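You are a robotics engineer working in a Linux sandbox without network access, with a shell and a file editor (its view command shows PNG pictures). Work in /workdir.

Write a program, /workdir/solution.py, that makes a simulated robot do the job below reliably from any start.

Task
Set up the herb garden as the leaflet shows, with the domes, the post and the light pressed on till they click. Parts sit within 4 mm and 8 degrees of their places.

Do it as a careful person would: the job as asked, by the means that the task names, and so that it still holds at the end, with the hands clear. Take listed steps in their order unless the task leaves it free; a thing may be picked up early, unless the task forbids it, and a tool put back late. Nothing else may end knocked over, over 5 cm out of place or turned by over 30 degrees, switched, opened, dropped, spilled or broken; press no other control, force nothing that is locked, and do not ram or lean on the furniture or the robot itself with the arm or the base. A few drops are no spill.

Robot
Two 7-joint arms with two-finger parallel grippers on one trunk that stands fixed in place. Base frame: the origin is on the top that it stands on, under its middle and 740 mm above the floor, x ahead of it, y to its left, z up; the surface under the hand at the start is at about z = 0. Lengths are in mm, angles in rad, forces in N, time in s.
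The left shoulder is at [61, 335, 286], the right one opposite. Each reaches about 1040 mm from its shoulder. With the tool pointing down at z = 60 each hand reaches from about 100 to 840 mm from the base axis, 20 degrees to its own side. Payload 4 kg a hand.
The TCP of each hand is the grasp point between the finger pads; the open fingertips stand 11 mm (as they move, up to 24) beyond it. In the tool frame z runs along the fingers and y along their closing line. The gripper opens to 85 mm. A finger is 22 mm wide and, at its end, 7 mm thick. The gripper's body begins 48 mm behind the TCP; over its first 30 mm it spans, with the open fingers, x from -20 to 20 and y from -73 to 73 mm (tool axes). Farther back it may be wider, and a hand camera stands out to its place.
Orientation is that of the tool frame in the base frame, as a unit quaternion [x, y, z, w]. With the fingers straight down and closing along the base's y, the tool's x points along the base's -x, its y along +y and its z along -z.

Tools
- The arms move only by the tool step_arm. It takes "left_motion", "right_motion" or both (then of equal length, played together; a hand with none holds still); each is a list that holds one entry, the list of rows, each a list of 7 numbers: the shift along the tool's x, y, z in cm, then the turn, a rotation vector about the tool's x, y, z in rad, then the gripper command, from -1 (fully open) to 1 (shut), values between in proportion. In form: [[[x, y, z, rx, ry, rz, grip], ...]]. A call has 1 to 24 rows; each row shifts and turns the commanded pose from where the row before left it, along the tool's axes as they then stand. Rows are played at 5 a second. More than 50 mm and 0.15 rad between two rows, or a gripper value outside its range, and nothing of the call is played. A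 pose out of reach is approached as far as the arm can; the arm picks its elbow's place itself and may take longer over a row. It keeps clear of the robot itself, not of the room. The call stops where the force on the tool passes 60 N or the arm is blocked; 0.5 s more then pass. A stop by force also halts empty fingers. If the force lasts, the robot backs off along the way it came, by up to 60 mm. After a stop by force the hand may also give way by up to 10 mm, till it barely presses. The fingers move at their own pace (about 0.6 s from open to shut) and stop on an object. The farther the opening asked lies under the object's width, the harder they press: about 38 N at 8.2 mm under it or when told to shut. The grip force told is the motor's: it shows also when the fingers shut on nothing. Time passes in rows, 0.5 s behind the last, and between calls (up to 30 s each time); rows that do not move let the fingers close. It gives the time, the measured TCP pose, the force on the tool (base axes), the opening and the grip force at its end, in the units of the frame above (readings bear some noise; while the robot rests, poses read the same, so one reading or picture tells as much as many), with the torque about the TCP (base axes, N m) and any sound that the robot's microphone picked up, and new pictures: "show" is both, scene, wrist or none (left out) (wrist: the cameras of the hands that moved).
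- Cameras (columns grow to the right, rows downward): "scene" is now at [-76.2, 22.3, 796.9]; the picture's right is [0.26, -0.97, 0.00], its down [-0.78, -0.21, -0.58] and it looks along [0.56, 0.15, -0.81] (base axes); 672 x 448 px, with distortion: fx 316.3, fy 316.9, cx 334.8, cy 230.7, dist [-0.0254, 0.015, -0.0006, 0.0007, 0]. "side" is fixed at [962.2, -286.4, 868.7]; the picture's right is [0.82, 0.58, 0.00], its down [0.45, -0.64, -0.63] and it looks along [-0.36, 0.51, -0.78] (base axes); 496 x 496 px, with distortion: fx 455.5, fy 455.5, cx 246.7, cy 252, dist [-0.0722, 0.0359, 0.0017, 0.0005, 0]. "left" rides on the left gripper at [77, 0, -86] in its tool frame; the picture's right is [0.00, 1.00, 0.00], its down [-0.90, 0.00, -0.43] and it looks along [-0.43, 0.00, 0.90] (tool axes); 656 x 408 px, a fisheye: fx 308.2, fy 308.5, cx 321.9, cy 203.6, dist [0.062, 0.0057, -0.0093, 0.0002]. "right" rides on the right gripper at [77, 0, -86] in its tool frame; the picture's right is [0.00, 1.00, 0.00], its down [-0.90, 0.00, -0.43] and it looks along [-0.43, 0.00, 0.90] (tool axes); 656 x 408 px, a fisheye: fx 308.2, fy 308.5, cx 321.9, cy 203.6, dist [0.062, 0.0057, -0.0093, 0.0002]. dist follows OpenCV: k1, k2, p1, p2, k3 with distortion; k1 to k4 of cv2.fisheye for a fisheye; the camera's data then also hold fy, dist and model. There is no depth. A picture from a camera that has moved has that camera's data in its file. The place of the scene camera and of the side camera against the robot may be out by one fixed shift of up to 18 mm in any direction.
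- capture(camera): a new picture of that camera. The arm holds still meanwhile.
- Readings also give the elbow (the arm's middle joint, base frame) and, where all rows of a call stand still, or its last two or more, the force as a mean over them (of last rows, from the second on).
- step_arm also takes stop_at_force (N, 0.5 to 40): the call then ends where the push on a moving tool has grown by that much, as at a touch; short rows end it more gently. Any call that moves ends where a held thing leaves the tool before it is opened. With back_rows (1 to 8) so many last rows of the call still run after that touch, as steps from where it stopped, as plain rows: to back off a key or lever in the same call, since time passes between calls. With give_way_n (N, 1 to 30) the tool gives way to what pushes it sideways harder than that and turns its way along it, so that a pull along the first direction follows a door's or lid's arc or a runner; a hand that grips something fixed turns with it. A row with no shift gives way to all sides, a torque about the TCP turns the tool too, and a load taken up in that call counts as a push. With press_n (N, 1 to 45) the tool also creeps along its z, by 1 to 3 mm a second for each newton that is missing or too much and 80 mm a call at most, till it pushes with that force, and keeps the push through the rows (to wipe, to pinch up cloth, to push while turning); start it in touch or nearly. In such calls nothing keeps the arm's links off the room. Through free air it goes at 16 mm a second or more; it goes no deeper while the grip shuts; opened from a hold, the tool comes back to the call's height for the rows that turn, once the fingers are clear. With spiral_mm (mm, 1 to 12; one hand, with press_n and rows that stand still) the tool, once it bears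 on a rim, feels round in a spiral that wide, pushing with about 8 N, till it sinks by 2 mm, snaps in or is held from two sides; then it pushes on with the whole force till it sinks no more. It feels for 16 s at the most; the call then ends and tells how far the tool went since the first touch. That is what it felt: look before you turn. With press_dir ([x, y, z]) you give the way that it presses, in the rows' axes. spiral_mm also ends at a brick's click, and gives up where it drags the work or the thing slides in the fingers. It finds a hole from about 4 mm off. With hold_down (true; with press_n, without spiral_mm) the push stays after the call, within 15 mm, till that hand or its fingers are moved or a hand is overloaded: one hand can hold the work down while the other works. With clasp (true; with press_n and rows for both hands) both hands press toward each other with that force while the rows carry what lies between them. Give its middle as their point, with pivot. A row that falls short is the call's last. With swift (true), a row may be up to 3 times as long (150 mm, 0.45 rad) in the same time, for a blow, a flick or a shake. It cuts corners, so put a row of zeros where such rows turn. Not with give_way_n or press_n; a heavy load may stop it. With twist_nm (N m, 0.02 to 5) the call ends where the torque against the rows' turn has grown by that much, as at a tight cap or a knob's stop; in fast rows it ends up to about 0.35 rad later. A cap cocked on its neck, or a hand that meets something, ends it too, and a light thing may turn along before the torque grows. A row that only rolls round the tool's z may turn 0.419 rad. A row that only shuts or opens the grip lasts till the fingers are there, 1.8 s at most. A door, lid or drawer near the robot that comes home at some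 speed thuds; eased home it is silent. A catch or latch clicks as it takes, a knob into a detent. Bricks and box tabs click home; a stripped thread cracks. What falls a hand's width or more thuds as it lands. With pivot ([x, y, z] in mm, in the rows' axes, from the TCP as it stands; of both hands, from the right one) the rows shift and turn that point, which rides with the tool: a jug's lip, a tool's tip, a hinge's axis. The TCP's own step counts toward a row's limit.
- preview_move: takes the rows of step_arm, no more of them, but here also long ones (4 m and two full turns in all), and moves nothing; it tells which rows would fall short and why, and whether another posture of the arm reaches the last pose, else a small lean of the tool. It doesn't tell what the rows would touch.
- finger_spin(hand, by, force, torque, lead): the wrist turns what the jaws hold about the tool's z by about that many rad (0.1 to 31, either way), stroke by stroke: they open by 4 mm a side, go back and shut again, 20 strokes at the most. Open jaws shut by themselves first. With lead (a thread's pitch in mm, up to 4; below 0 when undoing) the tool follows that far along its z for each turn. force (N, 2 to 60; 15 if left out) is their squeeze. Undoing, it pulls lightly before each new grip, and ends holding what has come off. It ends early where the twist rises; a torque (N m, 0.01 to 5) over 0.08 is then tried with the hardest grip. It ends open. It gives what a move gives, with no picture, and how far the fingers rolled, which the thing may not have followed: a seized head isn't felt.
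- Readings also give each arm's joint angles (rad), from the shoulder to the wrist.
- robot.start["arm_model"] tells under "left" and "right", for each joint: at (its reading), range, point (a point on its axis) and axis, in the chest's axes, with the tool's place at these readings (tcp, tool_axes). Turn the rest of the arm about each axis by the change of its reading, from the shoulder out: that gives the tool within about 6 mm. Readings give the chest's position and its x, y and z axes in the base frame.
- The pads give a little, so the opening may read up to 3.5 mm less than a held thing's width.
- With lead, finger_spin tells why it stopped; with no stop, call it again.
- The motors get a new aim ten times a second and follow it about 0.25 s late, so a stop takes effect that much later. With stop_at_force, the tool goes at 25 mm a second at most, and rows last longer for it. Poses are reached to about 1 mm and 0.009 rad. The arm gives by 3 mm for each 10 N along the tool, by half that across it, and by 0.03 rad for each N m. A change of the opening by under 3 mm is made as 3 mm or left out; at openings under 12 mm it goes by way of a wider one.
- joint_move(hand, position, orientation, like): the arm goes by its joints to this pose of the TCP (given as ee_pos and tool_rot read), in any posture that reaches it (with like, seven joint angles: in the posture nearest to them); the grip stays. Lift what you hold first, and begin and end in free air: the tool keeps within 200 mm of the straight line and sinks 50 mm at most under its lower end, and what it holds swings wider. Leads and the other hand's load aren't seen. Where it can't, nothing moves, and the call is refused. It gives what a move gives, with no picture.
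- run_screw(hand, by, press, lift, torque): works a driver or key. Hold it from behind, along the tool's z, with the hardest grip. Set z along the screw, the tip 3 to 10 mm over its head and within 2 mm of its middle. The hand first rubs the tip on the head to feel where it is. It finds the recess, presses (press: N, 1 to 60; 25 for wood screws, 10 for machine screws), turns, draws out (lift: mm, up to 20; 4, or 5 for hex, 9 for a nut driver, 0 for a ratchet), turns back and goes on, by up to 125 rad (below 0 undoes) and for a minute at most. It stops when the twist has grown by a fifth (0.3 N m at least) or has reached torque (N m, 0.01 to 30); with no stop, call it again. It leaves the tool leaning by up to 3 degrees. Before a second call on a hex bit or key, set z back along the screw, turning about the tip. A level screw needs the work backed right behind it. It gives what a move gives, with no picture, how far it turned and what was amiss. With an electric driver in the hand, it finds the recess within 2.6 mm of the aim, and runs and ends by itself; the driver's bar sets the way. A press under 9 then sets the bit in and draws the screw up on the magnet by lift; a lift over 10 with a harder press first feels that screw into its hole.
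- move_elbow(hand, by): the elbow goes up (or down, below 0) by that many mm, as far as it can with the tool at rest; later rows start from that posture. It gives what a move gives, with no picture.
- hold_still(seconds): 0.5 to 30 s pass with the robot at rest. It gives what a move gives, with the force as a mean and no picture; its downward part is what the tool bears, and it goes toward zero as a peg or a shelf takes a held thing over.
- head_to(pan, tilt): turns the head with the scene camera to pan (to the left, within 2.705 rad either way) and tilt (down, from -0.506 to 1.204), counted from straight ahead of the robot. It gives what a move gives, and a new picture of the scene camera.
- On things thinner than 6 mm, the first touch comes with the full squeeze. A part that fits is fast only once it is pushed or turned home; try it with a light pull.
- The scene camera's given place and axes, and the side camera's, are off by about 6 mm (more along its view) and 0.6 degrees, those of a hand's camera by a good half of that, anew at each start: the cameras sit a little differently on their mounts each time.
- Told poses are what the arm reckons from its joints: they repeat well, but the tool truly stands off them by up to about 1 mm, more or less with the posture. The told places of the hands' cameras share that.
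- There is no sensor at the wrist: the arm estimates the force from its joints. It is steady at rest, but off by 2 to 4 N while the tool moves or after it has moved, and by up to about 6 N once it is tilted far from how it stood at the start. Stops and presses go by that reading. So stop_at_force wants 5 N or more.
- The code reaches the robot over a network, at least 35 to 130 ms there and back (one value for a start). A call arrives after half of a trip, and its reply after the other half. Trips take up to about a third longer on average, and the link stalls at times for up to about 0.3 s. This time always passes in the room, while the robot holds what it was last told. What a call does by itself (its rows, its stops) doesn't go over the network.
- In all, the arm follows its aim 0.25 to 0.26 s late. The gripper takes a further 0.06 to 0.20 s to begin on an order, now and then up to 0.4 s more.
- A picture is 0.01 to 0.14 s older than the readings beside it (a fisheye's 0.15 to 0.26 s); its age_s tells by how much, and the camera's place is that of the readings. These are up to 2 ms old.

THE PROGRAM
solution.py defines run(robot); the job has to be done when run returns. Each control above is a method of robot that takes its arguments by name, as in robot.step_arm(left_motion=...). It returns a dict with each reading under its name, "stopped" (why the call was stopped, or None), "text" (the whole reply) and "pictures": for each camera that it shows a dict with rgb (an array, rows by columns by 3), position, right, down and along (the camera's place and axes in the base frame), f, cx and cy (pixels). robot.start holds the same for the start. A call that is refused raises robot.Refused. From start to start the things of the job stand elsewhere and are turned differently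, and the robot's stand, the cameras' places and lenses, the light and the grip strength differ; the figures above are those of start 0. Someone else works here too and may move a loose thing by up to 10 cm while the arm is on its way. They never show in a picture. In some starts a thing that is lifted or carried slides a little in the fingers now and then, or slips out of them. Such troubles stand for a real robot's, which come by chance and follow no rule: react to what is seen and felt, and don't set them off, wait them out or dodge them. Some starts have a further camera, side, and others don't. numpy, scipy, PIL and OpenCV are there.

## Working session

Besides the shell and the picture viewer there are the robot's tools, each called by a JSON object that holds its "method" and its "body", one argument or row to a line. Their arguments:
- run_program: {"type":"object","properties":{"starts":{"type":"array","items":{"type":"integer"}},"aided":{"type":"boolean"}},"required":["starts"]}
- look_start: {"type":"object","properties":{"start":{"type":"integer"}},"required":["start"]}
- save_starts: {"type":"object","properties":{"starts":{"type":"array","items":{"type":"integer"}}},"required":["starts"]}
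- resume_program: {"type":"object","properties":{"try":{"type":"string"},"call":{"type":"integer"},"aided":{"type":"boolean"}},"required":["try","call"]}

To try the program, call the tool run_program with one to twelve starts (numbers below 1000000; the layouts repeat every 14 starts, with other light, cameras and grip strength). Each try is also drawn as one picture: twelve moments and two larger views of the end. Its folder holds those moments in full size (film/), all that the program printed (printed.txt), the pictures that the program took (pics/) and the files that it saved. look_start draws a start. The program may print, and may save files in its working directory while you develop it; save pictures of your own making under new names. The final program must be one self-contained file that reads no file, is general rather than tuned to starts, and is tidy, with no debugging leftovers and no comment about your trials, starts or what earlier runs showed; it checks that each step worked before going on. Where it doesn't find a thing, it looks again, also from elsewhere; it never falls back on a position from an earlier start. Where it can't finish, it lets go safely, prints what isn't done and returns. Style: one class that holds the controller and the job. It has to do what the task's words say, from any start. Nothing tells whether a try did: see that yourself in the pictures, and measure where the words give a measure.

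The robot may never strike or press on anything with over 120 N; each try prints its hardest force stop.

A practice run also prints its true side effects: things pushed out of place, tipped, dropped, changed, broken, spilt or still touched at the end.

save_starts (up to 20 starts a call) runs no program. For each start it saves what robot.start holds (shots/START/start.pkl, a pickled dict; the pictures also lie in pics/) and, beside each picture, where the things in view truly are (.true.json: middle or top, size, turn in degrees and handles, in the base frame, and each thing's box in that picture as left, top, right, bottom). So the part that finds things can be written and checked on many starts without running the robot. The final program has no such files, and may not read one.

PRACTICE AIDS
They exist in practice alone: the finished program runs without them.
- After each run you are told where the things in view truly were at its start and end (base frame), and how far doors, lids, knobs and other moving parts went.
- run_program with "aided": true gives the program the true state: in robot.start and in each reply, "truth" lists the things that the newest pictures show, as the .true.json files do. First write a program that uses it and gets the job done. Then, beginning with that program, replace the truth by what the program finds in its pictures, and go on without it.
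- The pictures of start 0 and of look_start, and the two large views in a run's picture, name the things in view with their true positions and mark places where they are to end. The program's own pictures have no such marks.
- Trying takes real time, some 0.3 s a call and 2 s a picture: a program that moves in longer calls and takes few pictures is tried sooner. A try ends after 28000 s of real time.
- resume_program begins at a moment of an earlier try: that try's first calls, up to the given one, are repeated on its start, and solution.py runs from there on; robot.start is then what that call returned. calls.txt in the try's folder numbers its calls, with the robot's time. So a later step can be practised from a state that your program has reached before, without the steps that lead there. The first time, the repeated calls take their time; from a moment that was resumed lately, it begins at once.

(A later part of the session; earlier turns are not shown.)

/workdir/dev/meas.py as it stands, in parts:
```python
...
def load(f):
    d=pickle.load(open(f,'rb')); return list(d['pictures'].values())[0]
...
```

```bash
cd /workdir; grep -n "" runs/040_start113/log.txt | sed -n '100,146p' | cut -c1-210; python - <<'EOF'
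import cv2,pickle,numpy as np
ims=[]
for n in (60,61,62,63,64,65,66,67,70,71,81,82,83,85,98,101):
    r=pickle.load(open('runs/040_start113/v%03d.pkl'%n,'rb')); im=r['pictures']['left']['rgb'][:,60:596,::-1].copy(); im=cv2.resize(im,None,fx=.7,fy=.7,interpolation=cv2.INTER_AREA); cv2.putText(im,'v%d'%n,(3,14),0,.5,(0,255,255),1); ims.append(im)
cv2.imwrite('/tmp/m.png',np.vstack([np.hstack(ims[i:i+4]) for i in range(0,16,4)]))
EOF
```

```text
100: 302.4   follow v52 True agree 0.87->0.89/30 moved [-0.2  0.3  0. ] 0.0 plug at [319.2 111.4  38. ] tilt 0.0 yaw 5.5
101: 308.1   in hand v53 agree 0.89/27 w 29.1 [0.1 0.1 0. ] [-0.5  0.6  0. ] plug at [319.4 110.9  83.6] tilt 0.6 yaw 5.5
102: 308.1 INSERT plug 4 lean 1 head -17
103: 312.1   in hand v54 agree 0.85/27 w 29.1 [-0.2 -0.1 -0.3] [ 0.3  0.3 -0. ] plug at [594.7 127.1 143.8] tilt 0.4 yaw 28.1
104: 312.1   follow v54 True agree 0.78->0.82/292 moved [-0.6  0.7  0.2] 0.1 garden
105: 316.2      {'stop_at_force': 7} off [-1.   1.7  9.5] F [-0.3 -1.2 -0.2] w 29.1  
106: 317.3   follow v55 True agree 0.75->0.78/232 moved [-0.5  0.4  0.2] 0.1 garden
107: 321.4   follow v56 True agree 0.78->0.81/300 moved [-0.5  0.8 -0.1] 0.1 garden
108: 321.4   follow v56 True agree 0.85->0.90/16 moved [0.1 0.2 0.4] 0.3 plug at [594.8 128.4  74.3] tilt 0.3 yaw 28.2
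109: 321.4 choose 3.1s cost 5.6 
110: 321.4 FETCH dome at [301.6 360.4  21.6] tilt 21.0 yaw -180.0 grip at [-0.5 -1.8 26.3] lean 41 head 71 w 48.0
111: 329.5   follow v57 True agree 0.77->0.83/42 moved [-0.  -2.  -0.1] 0.3 dome at [301.6 358.4  21.5] tilt 21.0 yaw -179.7
112: 332.7   follow v58 True agree 0.77->0.78/46 moved [ 0.  -0.3  0.1] 0.2 dome at [301.6 358.1  21.6] tilt 21.0 yaw -180.0
113: 338.6   in hand v59 agree 0.82/34 w 45.5 [ 0.2  0.2 -0.3] [-0.5  0.3  0.2] dome at [301.6 358.7  66.9] tilt 21.0 yaw 179.9
114: 338.6 INSERT dome 8 lean 20 head -47
115: 345.2   in hand v60 agree 0.83/34 w 44.7 [ 0.6 -0.1 -0.6] [ 0.3  0.3 -0.1] dome at [575.4 210.8 140.4] tilt 0.4 yaw 58.4
116: 345.2   follow v60 True agree 0.78->0.82/245 moved [-0.6  1.   0.1] 0.0 garden
117: 349.8      {'stop_at_force': 7} off [-1.1  1.2  0.3] F [-0.4 -0.4  5.6] w 48.1  
118: 349.8        heard: snap ['dome']
119: 351.5      {'press_n': 22} off [-1.   1.4 -0.9] F [-5.5  1.  22.1] w 48.1  
120: 352.9      {'press_n': 3} off [-1.1  1.4 -0.6] F [ 0.7 -0.2  1.5] w 48.1  
121: 356.6   follow v61 True agree 0.75->0.77/292 moved [-0.2  0.4  0. ] 0.1 garden
122: 356.6   follow v61 True agree 0.89->0.90/43 moved [ 0.5 -0.6  0.4] 0.3 dome at [575.9 210.8 100.3] tilt 0.3 yaw 58.2
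123: 356.6 choose 1.0s cost 6.5 
124: 356.6 FETCH dome at [253.2 202.3  23.9] tilt 0.0 yaw 160.0 grip at [-1.8  0.5 26.3] lean 20 head -35 w 48.0
125: 362.4   follow v62 True agree 0.84->0.89/42 moved [-0.3  1.  -0. ] 0.0 dome at [252.9 203.3  23.9] tilt 0.0 yaw 160.0
126: 365.4   follow v63 True agree 0.87->0.87/46 moved [-0.5  0.2 -0. ] 0.0 dome at [252.4 203.5  23.8] tilt 0.0 yaw 160.0
127: 371.2   in hand v64 agree 0.80/34 w 45.5 [-0.3  0.2  0. ] [-0.7 -0.3  0.2] dome at [251.5 203.6  67.8] tilt 0.8 yaw 160.3
128: 371.2 INSERT dome 9 lean 20 head 73
129: 376.6   in hand v65 agree 0.83/33 w 45.5 [-0.1 -0.  -0.6] [ 0.2  0.5 -0.1] dome at [556.  295.1 139.2] tilt 0.4 yaw -92.2
130: 376.6   follow v65 True agree 0.80->0.84/205 moved [-0.2 -0.9  0.1] 0.0 garden
131: 379.6      {'stop_at_force': 7} off [ 0.  -1.6  6.5] F [ 0.3 -1.   0.2] w 48.9 stopped in row 5 (left hand): the force on the tool changed by as much as was asked; the c 
132: 381.7      {'press_n': 10} off [ 0.6 -1.2  0.7] F [-2.  -1.1  9.9] w 48.9  
133: 381.7        heard: snap ['dome', 'dome']
134: 383.5      {'press_n': 22} off [ 0.5 -1.4 -0.6] F [-4.5 -1.6 21.9] w 48.9  
135: 384.8      {'press_n': 3} off [ 0.3 -1.3 -0.5] F [ 1.2 -2.4  1.4] w 48.9  
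136: 388.6   follow v66 True agree 0.80->0.84/247 moved [-0.4 -0.7 -0.1] 0.0 garden
137: 388.6   follow v66 True agree 0.87->0.87/42 moved [0.3 0.2 0.4] 0.2 dome at [555.9 294.2 100.2] tilt 0.2 yaw -91.8
138: 388.6 choose 0.9s cost 2.4 
139: 388.6 FETCH dome at [251.2 112.2  23.9] tilt 0.0 yaw 160.0 grip at [-3.3  1.9 25.5] lean 10 head -50 w 48.0
140: 395.1   follow v67 True agree 0.80->0.86/43 moved [-0.2  1.2 -0. ] 0.0 dome at [251.  113.3  23.9] tilt 0.0 yaw 160.0
141: 398.1   follow v68 True agree 0.89->0.90/48 moved [-0.3  0.3 -0. ] 0.0 dome at [250.8 113.7  23.8] tilt 0.0 yaw 160.0
142: 404.6   in hand v69 agree 0.77/33 w 44.7 [-0.2  0.1 -0.3] [-0.3 -0.2  0. ] dome at [250.1 114.6  67.4] tilt 0.4 yaw 160.1
143: 404.6 INSERT dome 7 lean 10 head -32
144: 409.0   in hand v70 agree 0.82/34 w 44.7 [ 0.4  0.1 -0.1] [ 0.   0.1 -0.1] dome at [594.8 127.1 141.7] tilt 0.1 yaw 178.2
145: 409.0   follow v70 True agree 0.75->0.76/234 moved [-0.4  0.4 -0.5] 0.0 garden
146: 414.1      {'stop_at_force': 7} off [-0.2  0.1  7.6] F [-0.5 -0.2  1.2] w 48.1 stopped in row 5 (left hand): the force on the tool changed by as much as was asked; the c 
```

View /tmp/m.png

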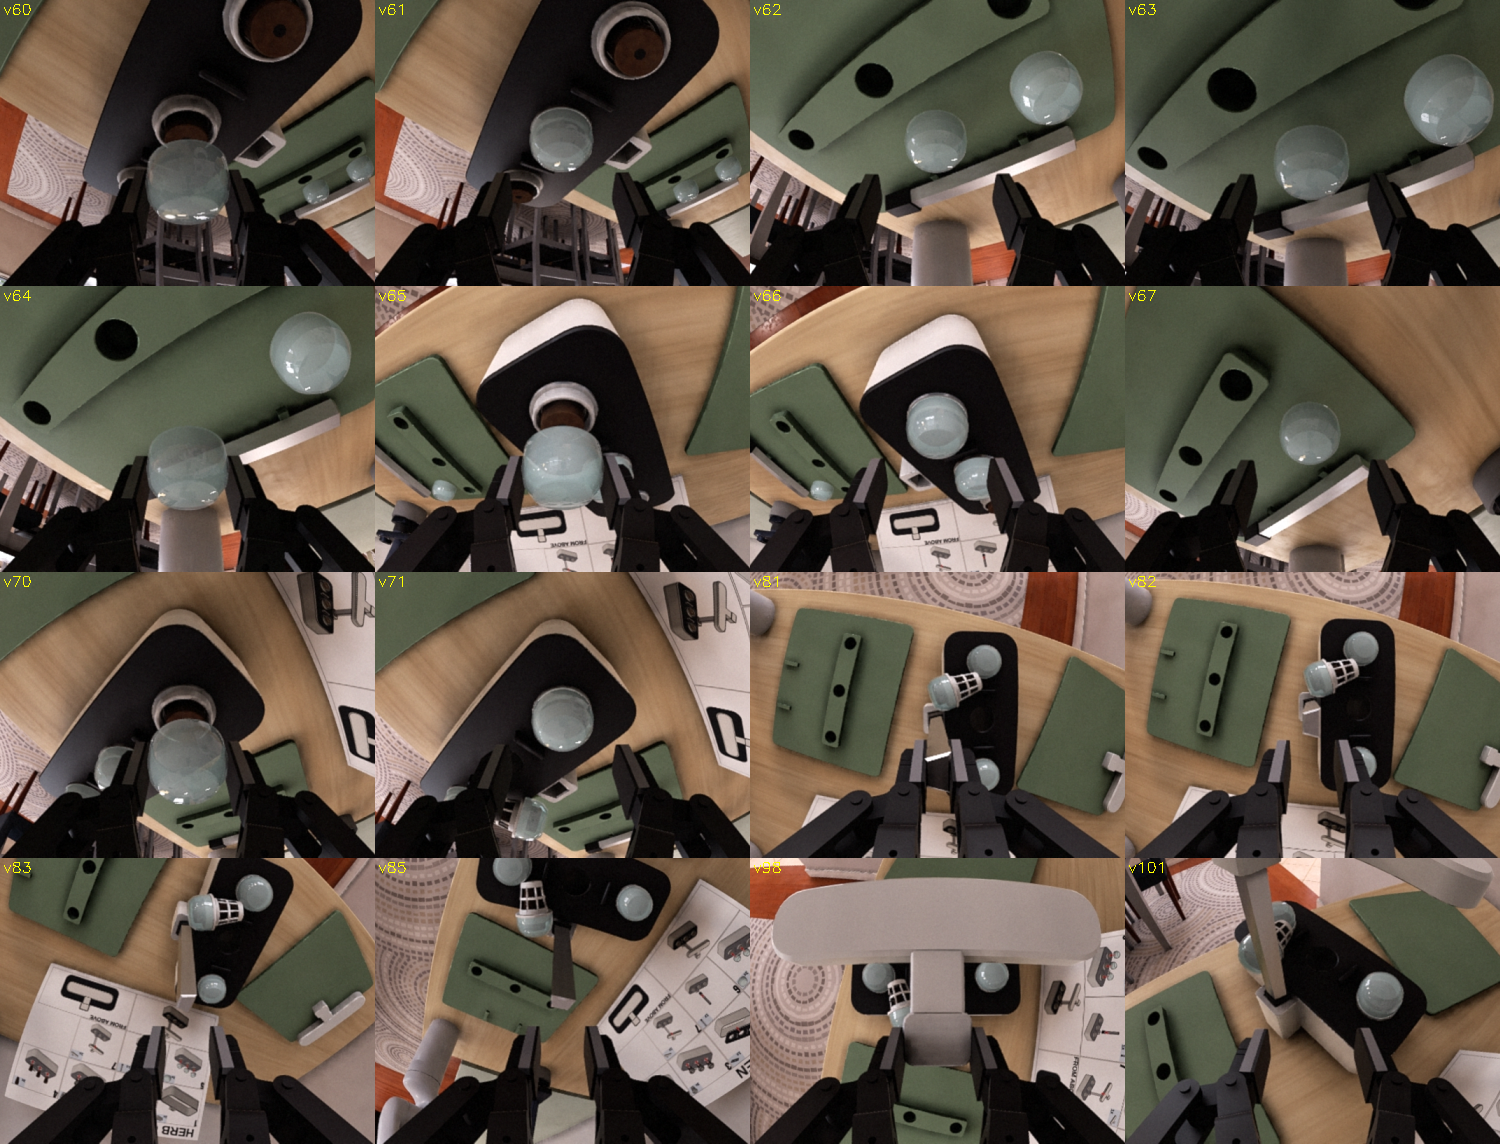

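```bash
cd /workdir; awk '$2>403 && $2<430' runs/040_start113/calls.txt; cat > solution.py <<'EOF'
import numpy as np, cv2
def show(r,tag):
    t=[(u['name'].split()[-1],u['centre'],u['tilt']) for u in r.get('truth',[]) if u['name'].split()[-1] in ('basket','dome','deck')]
    print(tag,r['time_s'],r['left_ee_pos'],r['left_gripper_width'],t)
def run(robot):
    print(robot.start['text'][:900])
    for cam in ('left','scene','right'):
        r=robot.capture(camera=cam); r={**robot.start,**r}; show(r,cam)
        cv2.imwrite('a_%s.png'%cam,r['pictures'][cam]['rgb'][:,:,::-1])
EOF
```

```text
269 403.6 s step_arm
270 404.6 s hold_still
271 404.7 s capture
272 407.9 s step_arm
273 409.0 s hold_still
274 409.0 s capture
275 410.4 s step_arm
276 411.1 s step_arm
277 411.9 s step_arm
278 412.6 s step_arm
279 414.1 s step_arm
280 416.3 s step_arm
281 421.0 s step_arm
282 422.7 s step_arm
283 424.1 s step_arm
284 425.2 s step_arm
285 426.9 s step_arm
286 427.9 s hold_still
287 428.0 s capture
```

```bash
cd /workdir; cat solution.py; ls runs | tail -20; cat dev/mk.sh; wc -l dev/src/*.py
```

```text
import numpy as np, cv2
def show(r,tag):
    t=[(u['name'].split()[-1],u['centre'],u['tilt']) for u in r.get('truth',[]) if u['name'].split()[-1] in ('basket','dome','deck')]
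    print(tag,r['time_s'],r['left_ee_pos'],r['left_gripper_width'],t)
def run(robot):
    print(robot.start['text'][:900])
    for cam in ('left','scene','right'):
        r=robot.capture(camera=cam); r={**robot.start,**r}; show(r,cam)
        cv2.imwrite('a_%s.png'%cam,r['pictures'][cam]['rgb'][:,:,::-1])
037_start11
038_start100
038_start101
038_start102
038_start103
038_start104
038_start105
038_start106
038_start107
039_start0
039_start11
039_start12
040_start101
040_start108
040_start109
040_start110
040_start111
040_start112
040_start113
040_start114
#!/bin/bash
cd /workdir; if [ "$1" = final ]; then cat dev/src/*.py > solution.py; else cat dev/src/*.py dev/dbg.py $@ > solution.py; fi; python -c "import solution"
   201 dev/src/a_head.py
    54 dev/src/b2_lens.py
    45 dev/src/b3_colour.py
   176 dev/src/b_shapes.py
   332 dev/src/c_arm.py
    76 dev/src/d1_look.py
   108 dev/src/d2_fit.py
   375 dev/src/d3_find.py
   261 dev/src/e_plan.py
   423 dev/src/f_job.py
  2051 total
```

```bash
cd /workdir; sed -n 268,295p runs/040_start113/calls.txt | cut -c1-260
```

```text
268 402.2 s step_arm
269 403.6 s step_arm
270 404.6 s hold_still
271 404.7 s capture
272 407.9 s step_arm
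273 409.0 s hold_still
274 409.0 s capture
275 410.4 s step_arm
276 411.1 s step_arm
277 411.9 s step_arm
278 412.6 s step_arm
279 414.1 s step_arm
280 416.3 s step_arm
281 421.0 s step_arm
282 422.7 s step_arm
283 424.1 s step_arm
284 425.2 s step_arm
285 426.9 s step_arm
286 427.9 s hold_still
287 428.0 s capture
288 434.1 s step_arm
289 435.2 s hold_still
290 435.2 s capture
291 437.3 s step_arm
292 438.4 s hold_still
293 438.4 s capture
294 440.1 s step_arm
295 441.4 s step_arm
```

{"method": "resume_program", "body": {
  "try": "040_start113",
  "call": 280,
  "aided": true
}}

```text
start 113: the program ran to its end; ended at 416 s after 3 calls; force stops 0; side effects: herb dome3 is still touched; picture: runs/041_start113/film.png
truly, at the start (base frame, mm): herb garden tank middle [561.0, 208.0, 39.0], turned 103.0 degrees; grow deck middle [805.0, 265.0, 22.0], turned -95.0 degrees; grow basket middle [394.0, 325.0, 36.0], turned -95.0 degrees; peat plug middle [292.0, 293.0, 38.0], turned 104.0 degrees; grow basket middle [406.0, 214.0, 36.0], turned -74.0 degrees; peat plug middle [323.0, 202.0, 38.0], turned 179.0 degrees; grow basket middle [393.0, 111.0, 36.0], turned 179.0 degrees; peat plug middle [321.0, 112.0, 38.0], turned 179.0 degrees; grow dome middle [303.0, 362.0, 22.0], turned 119.0 degrees; grow dome middle [255.0, 204.0, 25.0], turned 179.0 degrees; grow dome middle [253.0, 114.0, 25.0], turned 179.0 degrees; lamp post middle [197.0, 205.0, 24.0], turned -1.0 degrees; grow light middle [968.0, 176.0, 21.0], turned 82.0 degrees; herb garden leaflet middle [512.0, -104.0, 133.0], turned -173.0 degrees; herb garden parts board middle [301.0, 203.0, 12.0], turned 179.0 degrees
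truly, at the end (base frame, mm): herb garden tank middle [561.0, 208.0, 39.0], turned 103.0 degrees; grow deck middle [577.0, 213.0, 84.0], turned -77.0 degrees; grow basket middle [577.0, 212.0, 69.0], turned -150.0 degrees; peat plug middle [556.0, 295.0, 74.0], turned 117.0 degrees; grow basket middle [596.0, 131.0, 69.0], turned -107.0 degrees; peat plug middle [577.0, 211.0, 74.0], turned -169.0 degrees; grow basket middle [557.0, 296.0, 69.0], turned 176.0 degrees; peat plug middle [595.0, 131.0, 74.0], turned -163.0 degrees; grow dome middle [577.0, 212.0, 101.0], turned 3.0 degrees; grow dome middle [557.0, 296.0, 101.0], turned -74.0 degrees; grow dome middle [597.0, 128.0, 109.0], turned -162.0 degrees; lamp post middle [197.0, 205.0, 24.0], turned -1.0 degrees; grow light middle [968.0, 176.0, 21.0], turned 82.0 degrees; herb garden leaflet middle [512.0, -104.0, 133.0], turned -173.0 degrees; herb garden parts board middle [866.0, 209.0, 5.0], turned 170.0 degrees; herb garden parts board middle [301.0, 203.0, 12.0], turned 179.0 degrees
time_s: 416.3
left_ee_pos: [599.9, 125.9, 118.5]
left_tool_rot: [0.958, -0.274, -0.077, -0.03]
left_contact_force: [-1.1, -0.6, 9.5]
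left_mean force: [-1.19, -0.28, 8.65]
left_wrist_torque: [0.31, 0.01, 0.0]
left_gripper_width: 48.1
left_finger_force: 29.2
left_joint angles: [0.517, 0.927, 0.312, 1.042, -0.197, 1.361, 0.307]
left_elbow: [357.0, 168.1, 537.1]
right_ee_pos: [451.1, -259.0, 430.8]
right_tool_rot: [0.0, 1.0, 0.001, 0.001]
right_contact_force: [-0.9, -0.5, -0.4]
right_mean force: [-0.88, -0.5, -0.5]
right_wrist_torque: [0.11, -0.21, -0.01]
right_gripper_width: 85.3
right_finger_force: 0.0
right_joint angles: [-0.037, 0.22, -0.288, 1.222, 0.063, 1.707, 2.904]
right_elbow: [150.1, -339.0, 696.9]
left joints allow a turn about the tool's z of: [3.142, -3.84]
chest position: [-0.1, 0.1, 285.8]
chest axes: [[1.0, 0.0, 0.0002], [0.0, 1.0, 0.0], [-0.0002, 0.0, 1.0]]
head pan, tilt: 
left 416.3 [599.9, 125.9, 118.5] 48.1 [('deck', [577.0, 213.0, 84.0], 0), ('basket', [577.0, 212.0, 69.0], 0), ('basket', [596.0, 131.0, 69.0], 0), ('basket', [557.0, 296.0, 69.0], 0), ('dome', [577.0, 212.0, 101.0], 0), ('dome', [557.0, 296.0, 101.0], 0), ('dome', [597.0, 128.0, 109.0], 3)]
scene 416.3 [599.9, 125.9, 118.5] 48.1 [('deck', [577.0, 213.0, 84.0], 0), ('basket', [577.0, 212.0, 69.0], 0), ('basket', [596.0, 131.0, 69.0], 0), ('basket', [557.0, 296.0, 69.0], 0), ('dome', [577.0, 212.0, 101.0], 0), ('dome', [557.0, 296.0, 101.0], 0), ('dome', [597.0, 128.0, 109.0], 3)]
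right 416.3 [599.9, 125.9, 118.5] 48.1 [('deck', [577.0, 213.0, 84.0], 0), ('basket', [577.0, 212.0, 69.0], 0), ('basket', [596.0, 131.0, 69.0], 0), ('basket', [557.0, 296.0, 69.0], 0), ('dome', [577.0, 212.0, 101.0], 0), ('dome', [557.0, 296.0, 101.0], 0), ('dome', [597.0, 128.0, 109.0], 3)]
```

```bash
cd /workdir; cat dev/src/a_head.py dev/src/f_job.py
```

```text
"""Sets up the herb garden with the left arm and the camera on its hand.

Lengths are in mm and poses are 4 x 4 matrices in the base frame. Every thing has a model made of convex
solids. The models are fitted to the pictures, before and after each grip, and the same solids keep the
hand clear of whatever it isn't meant to touch.
"""
import re
from functools import lru_cache
from itertools import product
from types import SimpleNamespace

import cv2
import numpy as np
from scipy.ndimage import gaussian_filter1d
from scipy.spatial import ConvexHull
from scipy.spatial.transform import Rotation


class Record(SimpleNamespace):
    """A bundle of named values that equals only itself."""
    __eq__, __ne__, __hash__ = object.__eq__, object.__ne__, object.__hash__


# ---------------------------------------------------------------- geometry

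def unit(v):
    return v / np.maximum(np.linalg.norm(v, axis=-1, keepdims=True), 1e-9)


def shift(x=0.0, y=0.0, z=0.0):
    offset = np.stack(np.broadcast_arrays(x, y, z), -1)
    out = np.tile(np.eye(4), offset.shape[:-1] + (1, 1))
    out[..., :3, 3] = offset
    return out


def motion(offset, rotation):
    """Poses from offsets and rotation vectors."""
    rotation = np.asarray(rotation, float)
    out = np.tile(np.eye(4), rotation.shape[:-1] + (1, 1))
    out[..., :3, :3] = Rotation.from_rotvec(rotation.reshape(-1, 3)).as_matrix().reshape(rotation.shape + (3,))
    out[..., :3, 3] = offset
    return out


def turn(axis, degrees):
    return motion(0.0, np.radians(degrees)[..., None] * np.eye(3)["xyz".index(axis)])


def rotvec(pose):
    return Rotation.from_matrix(pose[..., :3, :3].reshape(-1, 3, 3)).as_rotvec().reshape(pose.shape[:-2] + (3,))


def inverse(pose):
    return np.linalg.inv(pose)


def apply(pose, points):
    return np.asarray(points, float) @ np.swapaxes(pose[..., :3, :3], -1, -2) + pose[..., None, :3, 3]


def apart(a, b):
    """The distance in mm and the angle in degrees between poses."""
    step = inverse(a) @ b
    return np.linalg.norm(step[..., :3, 3], axis=-1), np.degrees(np.linalg.norm(rotvec(step), axis=-1))


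def between(a, b, shares):
    """Poses on the straight way from a to b."""
    shares = np.asarray(shares, float)[:, None]
    step = inverse(a) @ b
    return a @ motion(shares * step[:3, 3], shares * rotvec(step))


def lean(pose):
    """The angle of a pose's z axis from the vertical, in degrees."""
    return np.degrees(np.arccos(np.clip(pose[..., 2, 2], -1, 1)))


def heading_of(pose):
    return np.degrees(np.arctan2(pose[..., 1, 0], pose[..., 0, 0]))


def pointing(x, y, z, heading, tilt=0.0):
    """A tool pose: fingers down, camera toward the heading, then tilted that way."""
    return shift(x, y, z) @ turn("z", heading) @ turn("y", -np.asarray(tilt)) @ turn("x", 180)


# ---------------------------------------------------------------- solids

def outline(half_x, half_y, radius, z, x=0.0, y=0.0):
    """A level rectangle with rounded corners, anticlockwise."""
    steps = 8 if radius else 1
    angle = (np.arange(4 * steps) + 0.5) * np.pi / 2 / steps
    way = np.c_[np.cos(angle), np.sin(angle)]
    points = np.sign(way) * [half_x - radius, half_y - radius] + way * radius / np.cos(angle[0]) + [x, y]
    return np.c_[points, np.full(len(points), float(z))]


def circle(radius, z, x=0.0):
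    return outline(radius, radius, radius, z, x)


def trapezium(near_half, far_half, half_y, z, y=0.0):
    return np.array([[far_half, y + half_y, z], [-far_half, y + half_y, z],
                     [-near_half, y - half_y, z], [near_half, y - half_y, z]], float)


def edge_points(starts, ends, first, second, spacing):
    """Points along edges, each with its edge's direction, its share of the length and both faces' normals."""
    length = np.linalg.norm(ends - starts, axis=1)
    pieces = np.ceil(length / spacing).astype(int)
    edge = np.repeat(np.arange(len(starts)), pieces)
    share = (np.arange(len(edge)) - np.repeat(np.cumsum(pieces) - pieces, pieces) + 0.5) / pieces[edge]
    along = (ends - starts)[edge]
    return Record(points=starts[edge] + share[:, None] * along, along=along / pieces[edge, None],
                  first=first[edge], second=second[edge])


def solid(*rings, colour=None, spacing=6.0):
    """The convex body through level outlines with equally many corners, given from the bottom up."""
    corner = np.array(rings)
    after = np.roll(corner, -1, 1)
    side = unit(np.cross(after[:-1] - corner[:-1] + after[1:] - corner[1:], corner[1:] - corner[:-1]))
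    up = np.tile([0.0, 0.0, 1.0], (1, corner.shape[1], 1))
    faces = np.concatenate([-up, side, up])
    level = corner, after, faces[:-1], faces[1:]
    rising = corner[:-1], corner[1:], np.roll(side, 1, 1), side
    edges = edge_points(*(np.vstack([a.reshape(-1, 3), b.reshape(-1, 3)]) for a, b in zip(level, rising)), spacing)
    normals = np.vstack([-up[0, 0], side.reshape(-1, 3), up[0, 0]])
    corners = corner.reshape(-1, 3)
    return Record(corners=corners, normals=normals, offsets=(corners @ normals.T).max(0), edges=edges, colour=colour,
                  low=corners.min(0), high=corners.max(0))


def box(half_x, half_y, z0, z1, radius=0.0, x=0.0, y=0.0, **options):
    return solid(outline(half_x, half_y, radius, z0, x, y), outline(half_x, half_y, radius, z1, x, y), **options)


def lathe(*profile, **options):
    return solid(*(circle(radius, z) for radius, z in profile), **options)


def opening_rim(ring):
    """The edge of an opening in a top face."""
    up = np.tile([0.0, 0.0, 1.0], (len(ring), 1))
    return edge_points(ring, np.roll(ring, -1, 0), up, up, 5.0)


def distance(body, points, limit):
    """A lower bound of the points' distances from a solid, up to the limit."""
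    if points.size > 60000 and len(points) > 1:
        return np.concatenate([distance(body, half, limit) for half in np.array_split(points, 2)])
    out = np.full(points.shape[:-1], float(limit))
    near = np.all((points > body.low - limit) & (points < body.high + limit), -1)
    if near.any():
        inner = points[near]
        planes = (inner @ body.normals.T - body.offsets).max(1)
        beyond = np.linalg.norm(np.maximum(np.maximum(body.low - inner, inner - body.high), 0), axis=1)
        out[near] = np.minimum(np.where(planes > 0, np.maximum(planes, beyond), planes), limit)
    return out


def thinned(points, spacing):
    return points[np.unique(np.round(points / spacing), axis=0, return_index=True)[1]]


def skin(solids, spacing):
    """Points that cover the corners and edges of solids."""
    return thinned(np.vstack([body.corners for body in solids] + [body.edges.points for body in solids]), spacing)


# ---------------------------------------------------------------- the hand

def fingertip(opening):
    """How far the fingertips stand beyond the TCP."""
    return np.sqrt(57.15 ** 2 - (opening / 2 - 4.93) ** 2) - 32.05


def finger_solids(opening):
    """The tip, the knuckle and the link of each finger."""
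    inner, tip = opening / 2, fingertip(opening)
    pieces = ((5.0, [(11, inner, inner + 12, tip - 37), (11, inner, inner + 7.5, tip)]),
              (9.0, [(20, inner - 3, inner + 32, tip - 58), (20, inner - 3, inner + 32, tip - 45),
                     (14, inner, inner + 20, tip - 35)]),
              (12.0, [(20, 5, 69, -92), (20, inner - 3, inner + 32, tip - 58)]))
    return [solid(*(outline(half_x, (y1 - y0) / 2, 0, z, y=side * (y0 + y1) / 2) for half_x, y0, y1, z in rings),
                  spacing=spacing) for side in (1, -1) for spacing, rings in pieces]


CAMERA = (76.8, 0.0, -86.1)
PALM = [box(20, 30, -78, -50, spacing=8.0), box(36, 43, -100, -78, spacing=14.0),
        box(22, 22, -119, -75, x=83, spacing=11.0), box(14, 22, -130, -88, x=-51, spacing=11.0),
        box(45, 45, -175, -140, x=40, spacing=15.0), box(25, 16, -140, -105, x=60, spacing=15.0),
        lathe(*((46, z) for z in (-175, -150, -125, -100)))]
PALM_POINTS = np.vstack([skin(PALM[:-1], 5.0), PALM[-1].corners[::2]])


@lru_cache
def hand_points(opening):
    return np.vstack([skin(finger_solids(opening), 3.0), PALM_POINTS])

    # ------------------------------------------------------------ handling

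    def rise(self):
        """Lifts the hand clear of the table, after backing it out along its fingers as far as that takes."""
        start, points, ways = self.tool(), self.moving_points(), []
        for back in (30, 70, 120) if self.held is None and start[2, 3] < 150 else (0, 30, 70, 120):
            out = start @ shift(z=-back)
            top = shift(z=max(145 - apply(out, points)[:, 2].min(), 30)) @ out
            room = self.gaps(between(out, top, [0.35, 0.7, 1]), points, self.obstacles(), 4.0).min()
            ways.append((room - back / 30, out, top))
        _, out, top = max(ways, key=lambda way: way[0])
        self.line(out, 10.0)
        self.line(top, 15.0)

    def holding(self):
        return self.width() > max(self.grip.shut + 0.8, 2.0) and abs(self.width() - self.grip.width) < 9

    def expect_holding(self):
        if not self.holding():
            raise Setback("the " + self.held.kind.name + " slipped out")

    def sight(self, thing):
        """Looks at a thing that the hand is about to take."""
        view, before = self.look(), thing.pose
        self.check(view, thing)
        spin = 0.01 if thing.kind.round and lean(before) < 5 else 4
        if self.follow([thing], [view], (4, 4, 0.3, 0.3, 0.3, spin)) is False:
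            self.lose(thing)
            raise Setback("moved: " + thing.kind.name)
        if np.linalg.norm(apply(thing.pose - before, [thing.kind.middle])) > 5:
            raise Setback("the " + thing.kind.name + " has shifted")
        if thing.kind is POST:
            self.check_key(thing, view)

    def check_key(self, post, view):
        """Makes sure how the post is turned about its length, which shows only from near."""
        pose, options = post.pose, []
        for twin in self.twins(POST, pose):
            post.pose = pose @ twin
            self.fit([post], [view], [FLAT if lean(pose) < 5 else (2, 2, 1.5, 1, 1, 1)], (5, 3, 2, 2))
            options.append((self.agreement([post], [view])[0], post.pose))
        agreement, best = max(options, key=lambda option: option[0])
        post.pose = pose
        if agreement > options[0][0] + self.key_margin and apart(pose, best)[1] > 12:
            post.pose = best
            self.key_margin *= 1.6
            raise Setback("the post is turned otherwise")

    def fetch(self, thing, grip):
        """Picks a thing up, looking at it twice on the way in."""
        self.grip = grip
        self.travel(thing.pose @ grip.tool @ shift(z=-APPROACH), grip.wide)
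        self.sight(thing)
        self.settle(thing.pose @ grip.tool @ shift(z=-22), tolerance=2.0)
        self.sight(thing)
        goal = thing.pose @ grip.tool
        try:
            self.settle(goal)
            self.set_jaws(grip.shut)
            if not self.holding():
                raise Setback("the fingers missed the " + thing.kind.name)
        except Setback:
            self.set_jaws(grip.wide)
            self.lose(thing, fell=True)
            raise
        self.held, self.taken_at, self.misses, self.tries_left = thing, goal, 0, 5
        holds = between(grip.hold, grip.tool, [0, 0.5, 1] if apart(grip.hold, grip.tool)[1] > 1 else [0])
        self.as_gripped = shift(*(inverse(self.tool()) @ goal)[:3, 3] * [1, 0, 1]) @ inverse(holds)
        thing.in_hand = self.as_gripped[0]
        self.expect_free(self.line(shift(z=LIFT) @ goal, 12.0))
        self.inspect()

    def inspect(self, least=0.35):
        """Looks at the held thing and past it; returns the garden's offset in that view."""
        view = self.look()
        self.expect_holding()
        if self.fit_in_hand(view) < 0.33:
            self.tries_left = 0
            raise Setback("the " + self.held.kind.name + " isn't held as it should be")
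        return self.check(view, least=least)

    def let_go(self):
        thing, grip = self.held, self.grip
        thing.pose = self.tool() @ thing.in_hand
        self.set_jaws(min(grip.width + 12, grip.wide))
        self.held = None
        self.line(self.tool() @ shift(z=-APPROACH), 12.0)

    def lower(self):
        """Lowers what the hand holds, if anything, till it rests on something, and lets go."""
        thing = self.held
        if thing:
            self.line(shift(z=-self.tool()[2, 3]) @ self.tool(), 5.0, stop_at_force=5)
            self.let_go()
            self.lose(thing, fell=True)

    def put_back(self):
        """Returns what the hand holds, if anything, to where it was taken."""
        if self.held:
            self.travel(shift(z=LIFT) @ self.taken_at)
            self.lower()

    def set_down(self, spot):
        """Stands the held thing on a spot."""
        thing = self.held
        self.travel(shift(z=LIFT) @ spot @ inverse(thing.in_hand))
        self.inspect()
        self.settle(shift(z=8) @ spot @ inverse(thing.in_hand), tolerance=2.0)
        if thing.kind is POST:
            self.inspect()
            self.settle(shift(z=8) @ spot @ inverse(thing.in_hand), tolerance=2.0)
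        self.line(shift(z=-11) @ self.tool(), 3.0, stop_at_force=5)
        self.line(shift(z=0.4) @ self.tool())
        self.let_go()
        thing.set_downs += 1
        thing.pose = shift(*(thing.pose - spot)[:2, 3]) @ spot
        if lean(spot) > 10:
            self.lose(thing)
        elif not self.follow([thing], [self.look()], (3, 3, 0.3, 0.3, 0.3, 3)):
            self.lose(thing, fell=True)
            raise Setback("the " + thing.kind.name + " didn't stay")

    def nudge(self, thing):
        """Slides a thing that can't be taken where it lies into the open."""
        start, end, on_top = self.plan_nudge(thing)
        self.travel(start @ shift(z=-APPROACH), 0.0)
        self.sight(thing)
        try:
            self.settle(start, tolerance=2.0)
            if on_top:
                self.line(shift(z=-20) @ start, 3.0, stop_at_force=5)
                self.line(shift(*(end - start)[:3, 3]) @ self.tool(), 7.0, **self.pressing(7))
            else:
                self.line(end, 5.0, stop_at_force=6)
                self.line(between(self.tool(), start, [0.15])[0])
            self.rise()
        finally:
            self.lose(thing, fell=True)

    def make_room(self, thing):
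        """Gets a thing within the hand's reach: takes a neighbour away, or else pushes the thing."""
        self.crowded = thing
        clearing = self.plan_clearing(thing)
        if clearing:
            return self.fetch(*clearing)
        try:
            self.nudge(thing)
        except Setback:
            self.lose(thing, fell=True)
            raise

    def pressing(self, force):
        return {"press_n": force, "press_dir": (-self.tool()[2, :3]).tolist()}

    def press(self, force, rows, **options):
        """Pushes straight down."""
        self.play([self.tool()] * rows, **self.pressing(force), **options)

    def push_home(self, thing, height, entered):
        """Presses the held thing down, feeling for the way in till its height is under `entered`."""
        part = thing.kind
        if height() > 3 and not thing.clicked:
            self.press(10, 8)
        if entered < height() < (part.entry - 3 if part is POST else np.inf) and not thing.clicked:
            self.press(12, 2, spiral_mm=4)
        for force in (part.push, min(part.push + 10, 45)):
            if part.button and height() < entered and not thing.clicked:
                self.press(force, 6)
        self.press(3, 4)

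    def insert(self, seat, index):
        """Puts the held thing into its seat, presses it home and lets go."""
        thing, part = self.held, self.held.kind
        pose = self.seat_poses(seat)[index]
        self.travel(shift(z=part.lead) @ pose @ inverse(thing.in_hand))
        offset = self.inspect(0.55)
        goal = offset @ pose @ inverse(thing.in_hand)
        thing.clicked = False
        tip = apply(thing.in_hand, [part.foot])[0]
        drop = float(self.release_height(Record(hold=inverse(thing.in_hand), width=self.grip.width), pose,
                                         pose[2, 3] + part.ledge))
        entered = drop + part.inside

        def height():
            return (apply(self.tool(), [tip]) - apply(goal, [tip]))[0, 2]

        # The post's foot is too far from the hand to slide on the rim, so it is set down anew a little aside.
        for aside in (0, 2, -2, 4, -4) if part is POST else (0,):
            self.settle(shift(*aside * pose[:2, 0], part.entry + 6) @ goal, tip)
            self.line(shift(z=(drop or -3) - height()) @ self.tool(), 4.0, stop_at_force=7)
            if part.push:
                self.push_home(thing, height, entered)
            if thing.clicked or not self.holding():
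                break
        if not thing.clicked:
            self.expect_holding()
            if height() > entered:
                self.line(shift(z=part.lead) @ goal, 10.0)
                self.misses += 1
                self.garden_measured = False
                raise Setback("the " + part.name + " doesn't go in")
            self.check(self.look(), least=0.55)
        self.let_go()
        thing.pose = pose
        self.confirm(thing)

    def confirm(self, thing):
        """Makes sure that a part that has just been let go is in its seat."""
        view = self.look()
        offset = self.check(view, thing)
        thing.pose = offset @ thing.pose
        there = self.follow([thing], [view], IN_SEAT, 0.45 if thing.clicked else 0.6)
        thing.pose = inverse(offset) @ thing.pose
        if not (there and self.take_seat(thing)):
            self.lose(thing, fell=True)

    def press_from_above(self, thing):
        """Presses a part that is in its seat with the shut fingers till it clicks."""
        top = apply(thing.pose, [thing.kind.button])[0]
        heading, tilt = (grid.ravel() for grid in np.meshgrid(np.arange(0, 360, 15), [0, 10, 20]))
        tools = pointing(*top, heading, tilt) @ shift(z=-fingertip(0.0) - 1)
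        cost = self.rate(thing, tools, [Record(width=0.0, wide=0.0)] * len(tools), LIFT) + tilt
        if not np.isfinite(cost).any():
            raise Setback("the " + thing.kind.name + " can't be pressed")
        self.travel(shift(z=LIFT) @ tools[cost.argmin()], 0.0)
        tool = self.check(self.look()) @ tools[cost.argmin()]
        self.settle(shift(z=thing.kind.entry) @ tool)
        self.line(shift(z=-4) @ tool, 3.0, stop_at_force=6)
        self.press(10, 6)
        if self.tool()[2, 3] < tool[2, 3] + thing.kind.inside and not thing.clicked:
            self.press(min(thing.kind.push + 10, 45), 8)
        silent = not thing.clicked
        self.press(3, 4)
        if silent and self.tool()[2, 3] < tool[2, 3] - 0.3:  # it was home already
            thing.clicked = True
        self.line(shift(z=LIFT) @ self.tool(), 12.0)
        if not thing.clicked:
            self.unseat(thing)
            raise Setback("the " + thing.kind.name + " doesn't click")

    # ------------------------------------------------------------ the job

    def list_seats(self):
        """The places of the parts in the leaflet's order, each given on the part that carries it."""
        def seat(part, carrier, *offset):
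            return Record(kind=part, carrier=carrier, offset=shift(*offset), thing=None)

        tank = Record(thing=self.tank)
        deck, post = seat(DECK, tank, 0, 0, 72), seat(POST, tank, 0, SOCKET_Y, 50)
        baskets = [seat(BASKET, deck, x, 0, -29) for x in HOLES]
        return ([deck] + baskets + [seat(PLUG, basket, 0, 0, 3) for basket in baskets]
                + [seat(DOME, basket, 0, 0, 43) for basket in baskets] + [post, seat(LIGHT, post, 0, -SOCKET_Y, 182)])

    def seat_poses(self, seat):
        """All the poses that a part may have in a seat."""
        carrier = seat.carrier.thing.pose if seat.carrier.thing else self.seat_poses(seat.carrier)[0]
        turns = AROUND if seat.kind.round else (0, 180) if seat.kind is DECK else (0,)
        return carrier @ seat.offset @ turn("z", np.array(turns))

    def free_seats(self, part):
        return [seat for seat in self.seats if seat.kind is part and seat.thing is None]

    def free_poses(self, part):
        return np.concatenate([self.seat_poses(seat) for seat in self.free_seats(part)])

    def due(self):
        """The kind of part that comes next in the leaflet."""
        return next((seat.kind for seat in self.seats if seat.thing is None), None)

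    def take_seat(self, thing):
        """Counts a thing as fitted if it is in a free seat; one that has yet to click may stand a little high."""
        for seat in self.seats:
            if seat.kind is thing.kind and seat.thing is None and seat.carrier.thing:
                poses = self.seat_poses(seat)
                pose = poses[apart(poses, thing.pose)[1].argmin()]
                error = inverse(pose) @ thing.pose
                foot = apply(error, [thing.kind.foot])[0] - thing.kind.foot
                high = thing.kind.entry if thing.kind.button else 3.5
                if np.linalg.norm(foot[:2]) < 3.5 and -3.5 < foot[2] < high and lean(error) < 7 and (
                        thing.kind.round or abs(heading_of(error)) < 6):
                    seat.thing, thing.seated, thing.pose = thing, True, pose
                    self.garden_measured &= thing.kind is not DECK
                    return True
        return False

    def unseat(self, thing):
        """Takes a thing off the list of those fitted, so that it is looked for again."""
        next(seat for seat in self.seats if seat.thing is thing).thing = None
        thing.seated = False
        self.lose(thing, fell=True)

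    def choose(self, part):
        """The loose thing of a kind to take next, with its plan if there is any; the awkward ones go first."""
        loose, plans = [thing for thing in self.of_kind(part) if not thing.seated], []
        for thing in sorted(loose, key=lambda thing: -lean(thing.pose)):
            plan = self.plan_or_none(thing)
            if plan and plan.spot is None:
                return thing, plan
            if plan:
                plans.append((thing, plan))
        return plans[0] if plans else (loose[self.chance.integers(len(loose))], None)

    def take_next(self):
        """Picks up the next part. The light is moved into reach early, while the arm can still pass low."""
        early = self.due() is BASKET and self.light_tries > 0
        thing, plan = self.choose(LIGHT if early else self.due())
        self.light_tries -= early
        if early and plan and plan.spot is None:
            self.light_tries = 0
        elif plan is None:
            self.make_room(thing)
        else:
            if thing.kind is LIGHT and plan.spot is None:
                self.measure_post()
            self.fetch(thing, plan.grip)

    def deliver(self):
        """Takes the held thing to a free seat, or else to a spot where it can be gripped anew."""
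        self.tries_left -= 1
        if self.tries_left < 0:
            return self.put_back() if self.tries_left > -4 else self.lower()
        thing = self.held
        measured = Record(**{**vars(self.grip), "hold": inverse(thing.in_hand)})
        free, poses = self.free_seats(thing.kind), self.free_poses(thing.kind)
        if self.grip.fits and thing.kind is self.due() and self.misses < 2:
            as_planned = max(apart(measured.hold, self.grip.hold)) < 3.5
            for grip in [measured, self.grip] if as_planned else [measured]:
                cost, which = self.fitting_costs(thing, [grip], poses)
                if np.isfinite(cost[0]):
                    number, index = divmod(which[0], len(poses) // len(free))
                    return self.insert(free[number], index)
        try:
            spot = self.plan_spot(thing, poses, [(0.0, measured)]).spot
        except Setback:
            self.tries_left = 0
            raise
        self.set_down(spot)

    def advance(self):
        """Does the next piece of the job; returns False once there is none."""
        if self.table is None:
            self.park_right_hand()
            self.survey()
        if self.missing():
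            self.search()
        if not self.garden_measured:
            views = self.measure_garden()
            if len(self.garden()) == 2:
                self.fit(self.garden(), views, [FLAT, FLAT], (2.5, 2))
            self.garden_measured = True
        for thing in self.things:
            if not thing.seated and thing is not self.held:
                self.take_seat(thing)
        unpressed = [thing for thing in self.garden()[1:] if thing.kind.button and not thing.clicked]
        if self.held:
            self.deliver()
        elif unpressed:
            self.press_from_above(unpressed[0])
        elif self.due():
            self.take_next()
        else:
            return not self.review()
        return True

    def review(self):
        """Looks the garden over; returns whether every part that shows is still in its seat."""
        views, amiss = self.measure_garden(), []
        for seat in self.seats:
            agreement, shown = self.agreement([seat.thing], views)
            if shown > 30 and agreement < 0.35:
                amiss.append(seat.thing)
        for thing in amiss:
            self.unseat(thing)
        return not amiss

    def measure_post(self):
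        """Finds where the top of the fitted post is, which the light will hide."""
        post = self.of_kind(POST)[0]
        views = self.look_from(self.vantages(apply(post.pose, [POST.button])[0] - [0, 0, 25], 3, 110.0))
        if not self.follow([thing for thing in self.garden() if thing is not post], views, STEADY):
            self.lose(self.tank)
            raise Setback("the tank has been moved")
        post.pose = self.seat_poses(self.seats[-2])[0]
        self.fit([post], views, [(0.5, 0.5, 0.5, 0.7, 0.7, 1.5)], (4, 2.5, 1.5, 1.5), [post.pose @ shift(z=15)])

    def recover(self):
        """Gets the hand clear after a setback, and gives up for lost what is no longer in it."""
        if self.aim is not None:
            self.failed_aims.append(self.aim)
        self.wait(1.0)
        if self.held and not self.holding():
            self.held.pose = self.tool() @ self.held.in_hand
            self.lose(self.held, fell=True)
            self.held = None
            self.set_jaws(self.grip.wide)
        self.rise()

    def attempt(self, step):
        """Runs a step and returns what it returns; after a setback, gets clear and returns True."""
        try:
            return step()
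        except Stuck as stuck:
            print("Stopping:", stuck)
            return False
        except (Setback, self.robot.Refused, ValueError) as setback:
            print("Setback:", setback)
            return step == self.recover or self.attempt(self.recover) is not False

    def run(self):
        best = tries = 0
        while tries < 25 and self.attempt(self.advance):
            tries = 0 if len(self.garden()) > best else tries + 1
            best = max(best, len(self.garden()))
        for step in (self.put_back, self.put_back, self.lower, lambda: self.travel(PARKED)):
            self.attempt(step)
        undone = [seat.kind.name for seat in self.seats
                  if seat.thing is None or seat.kind.button and not seat.thing.clicked]
        print("Not done: " + ", ".join(undone) if undone else "The herb garden is set up.")


def run(robot):
    HerbGarden(robot).run()
```

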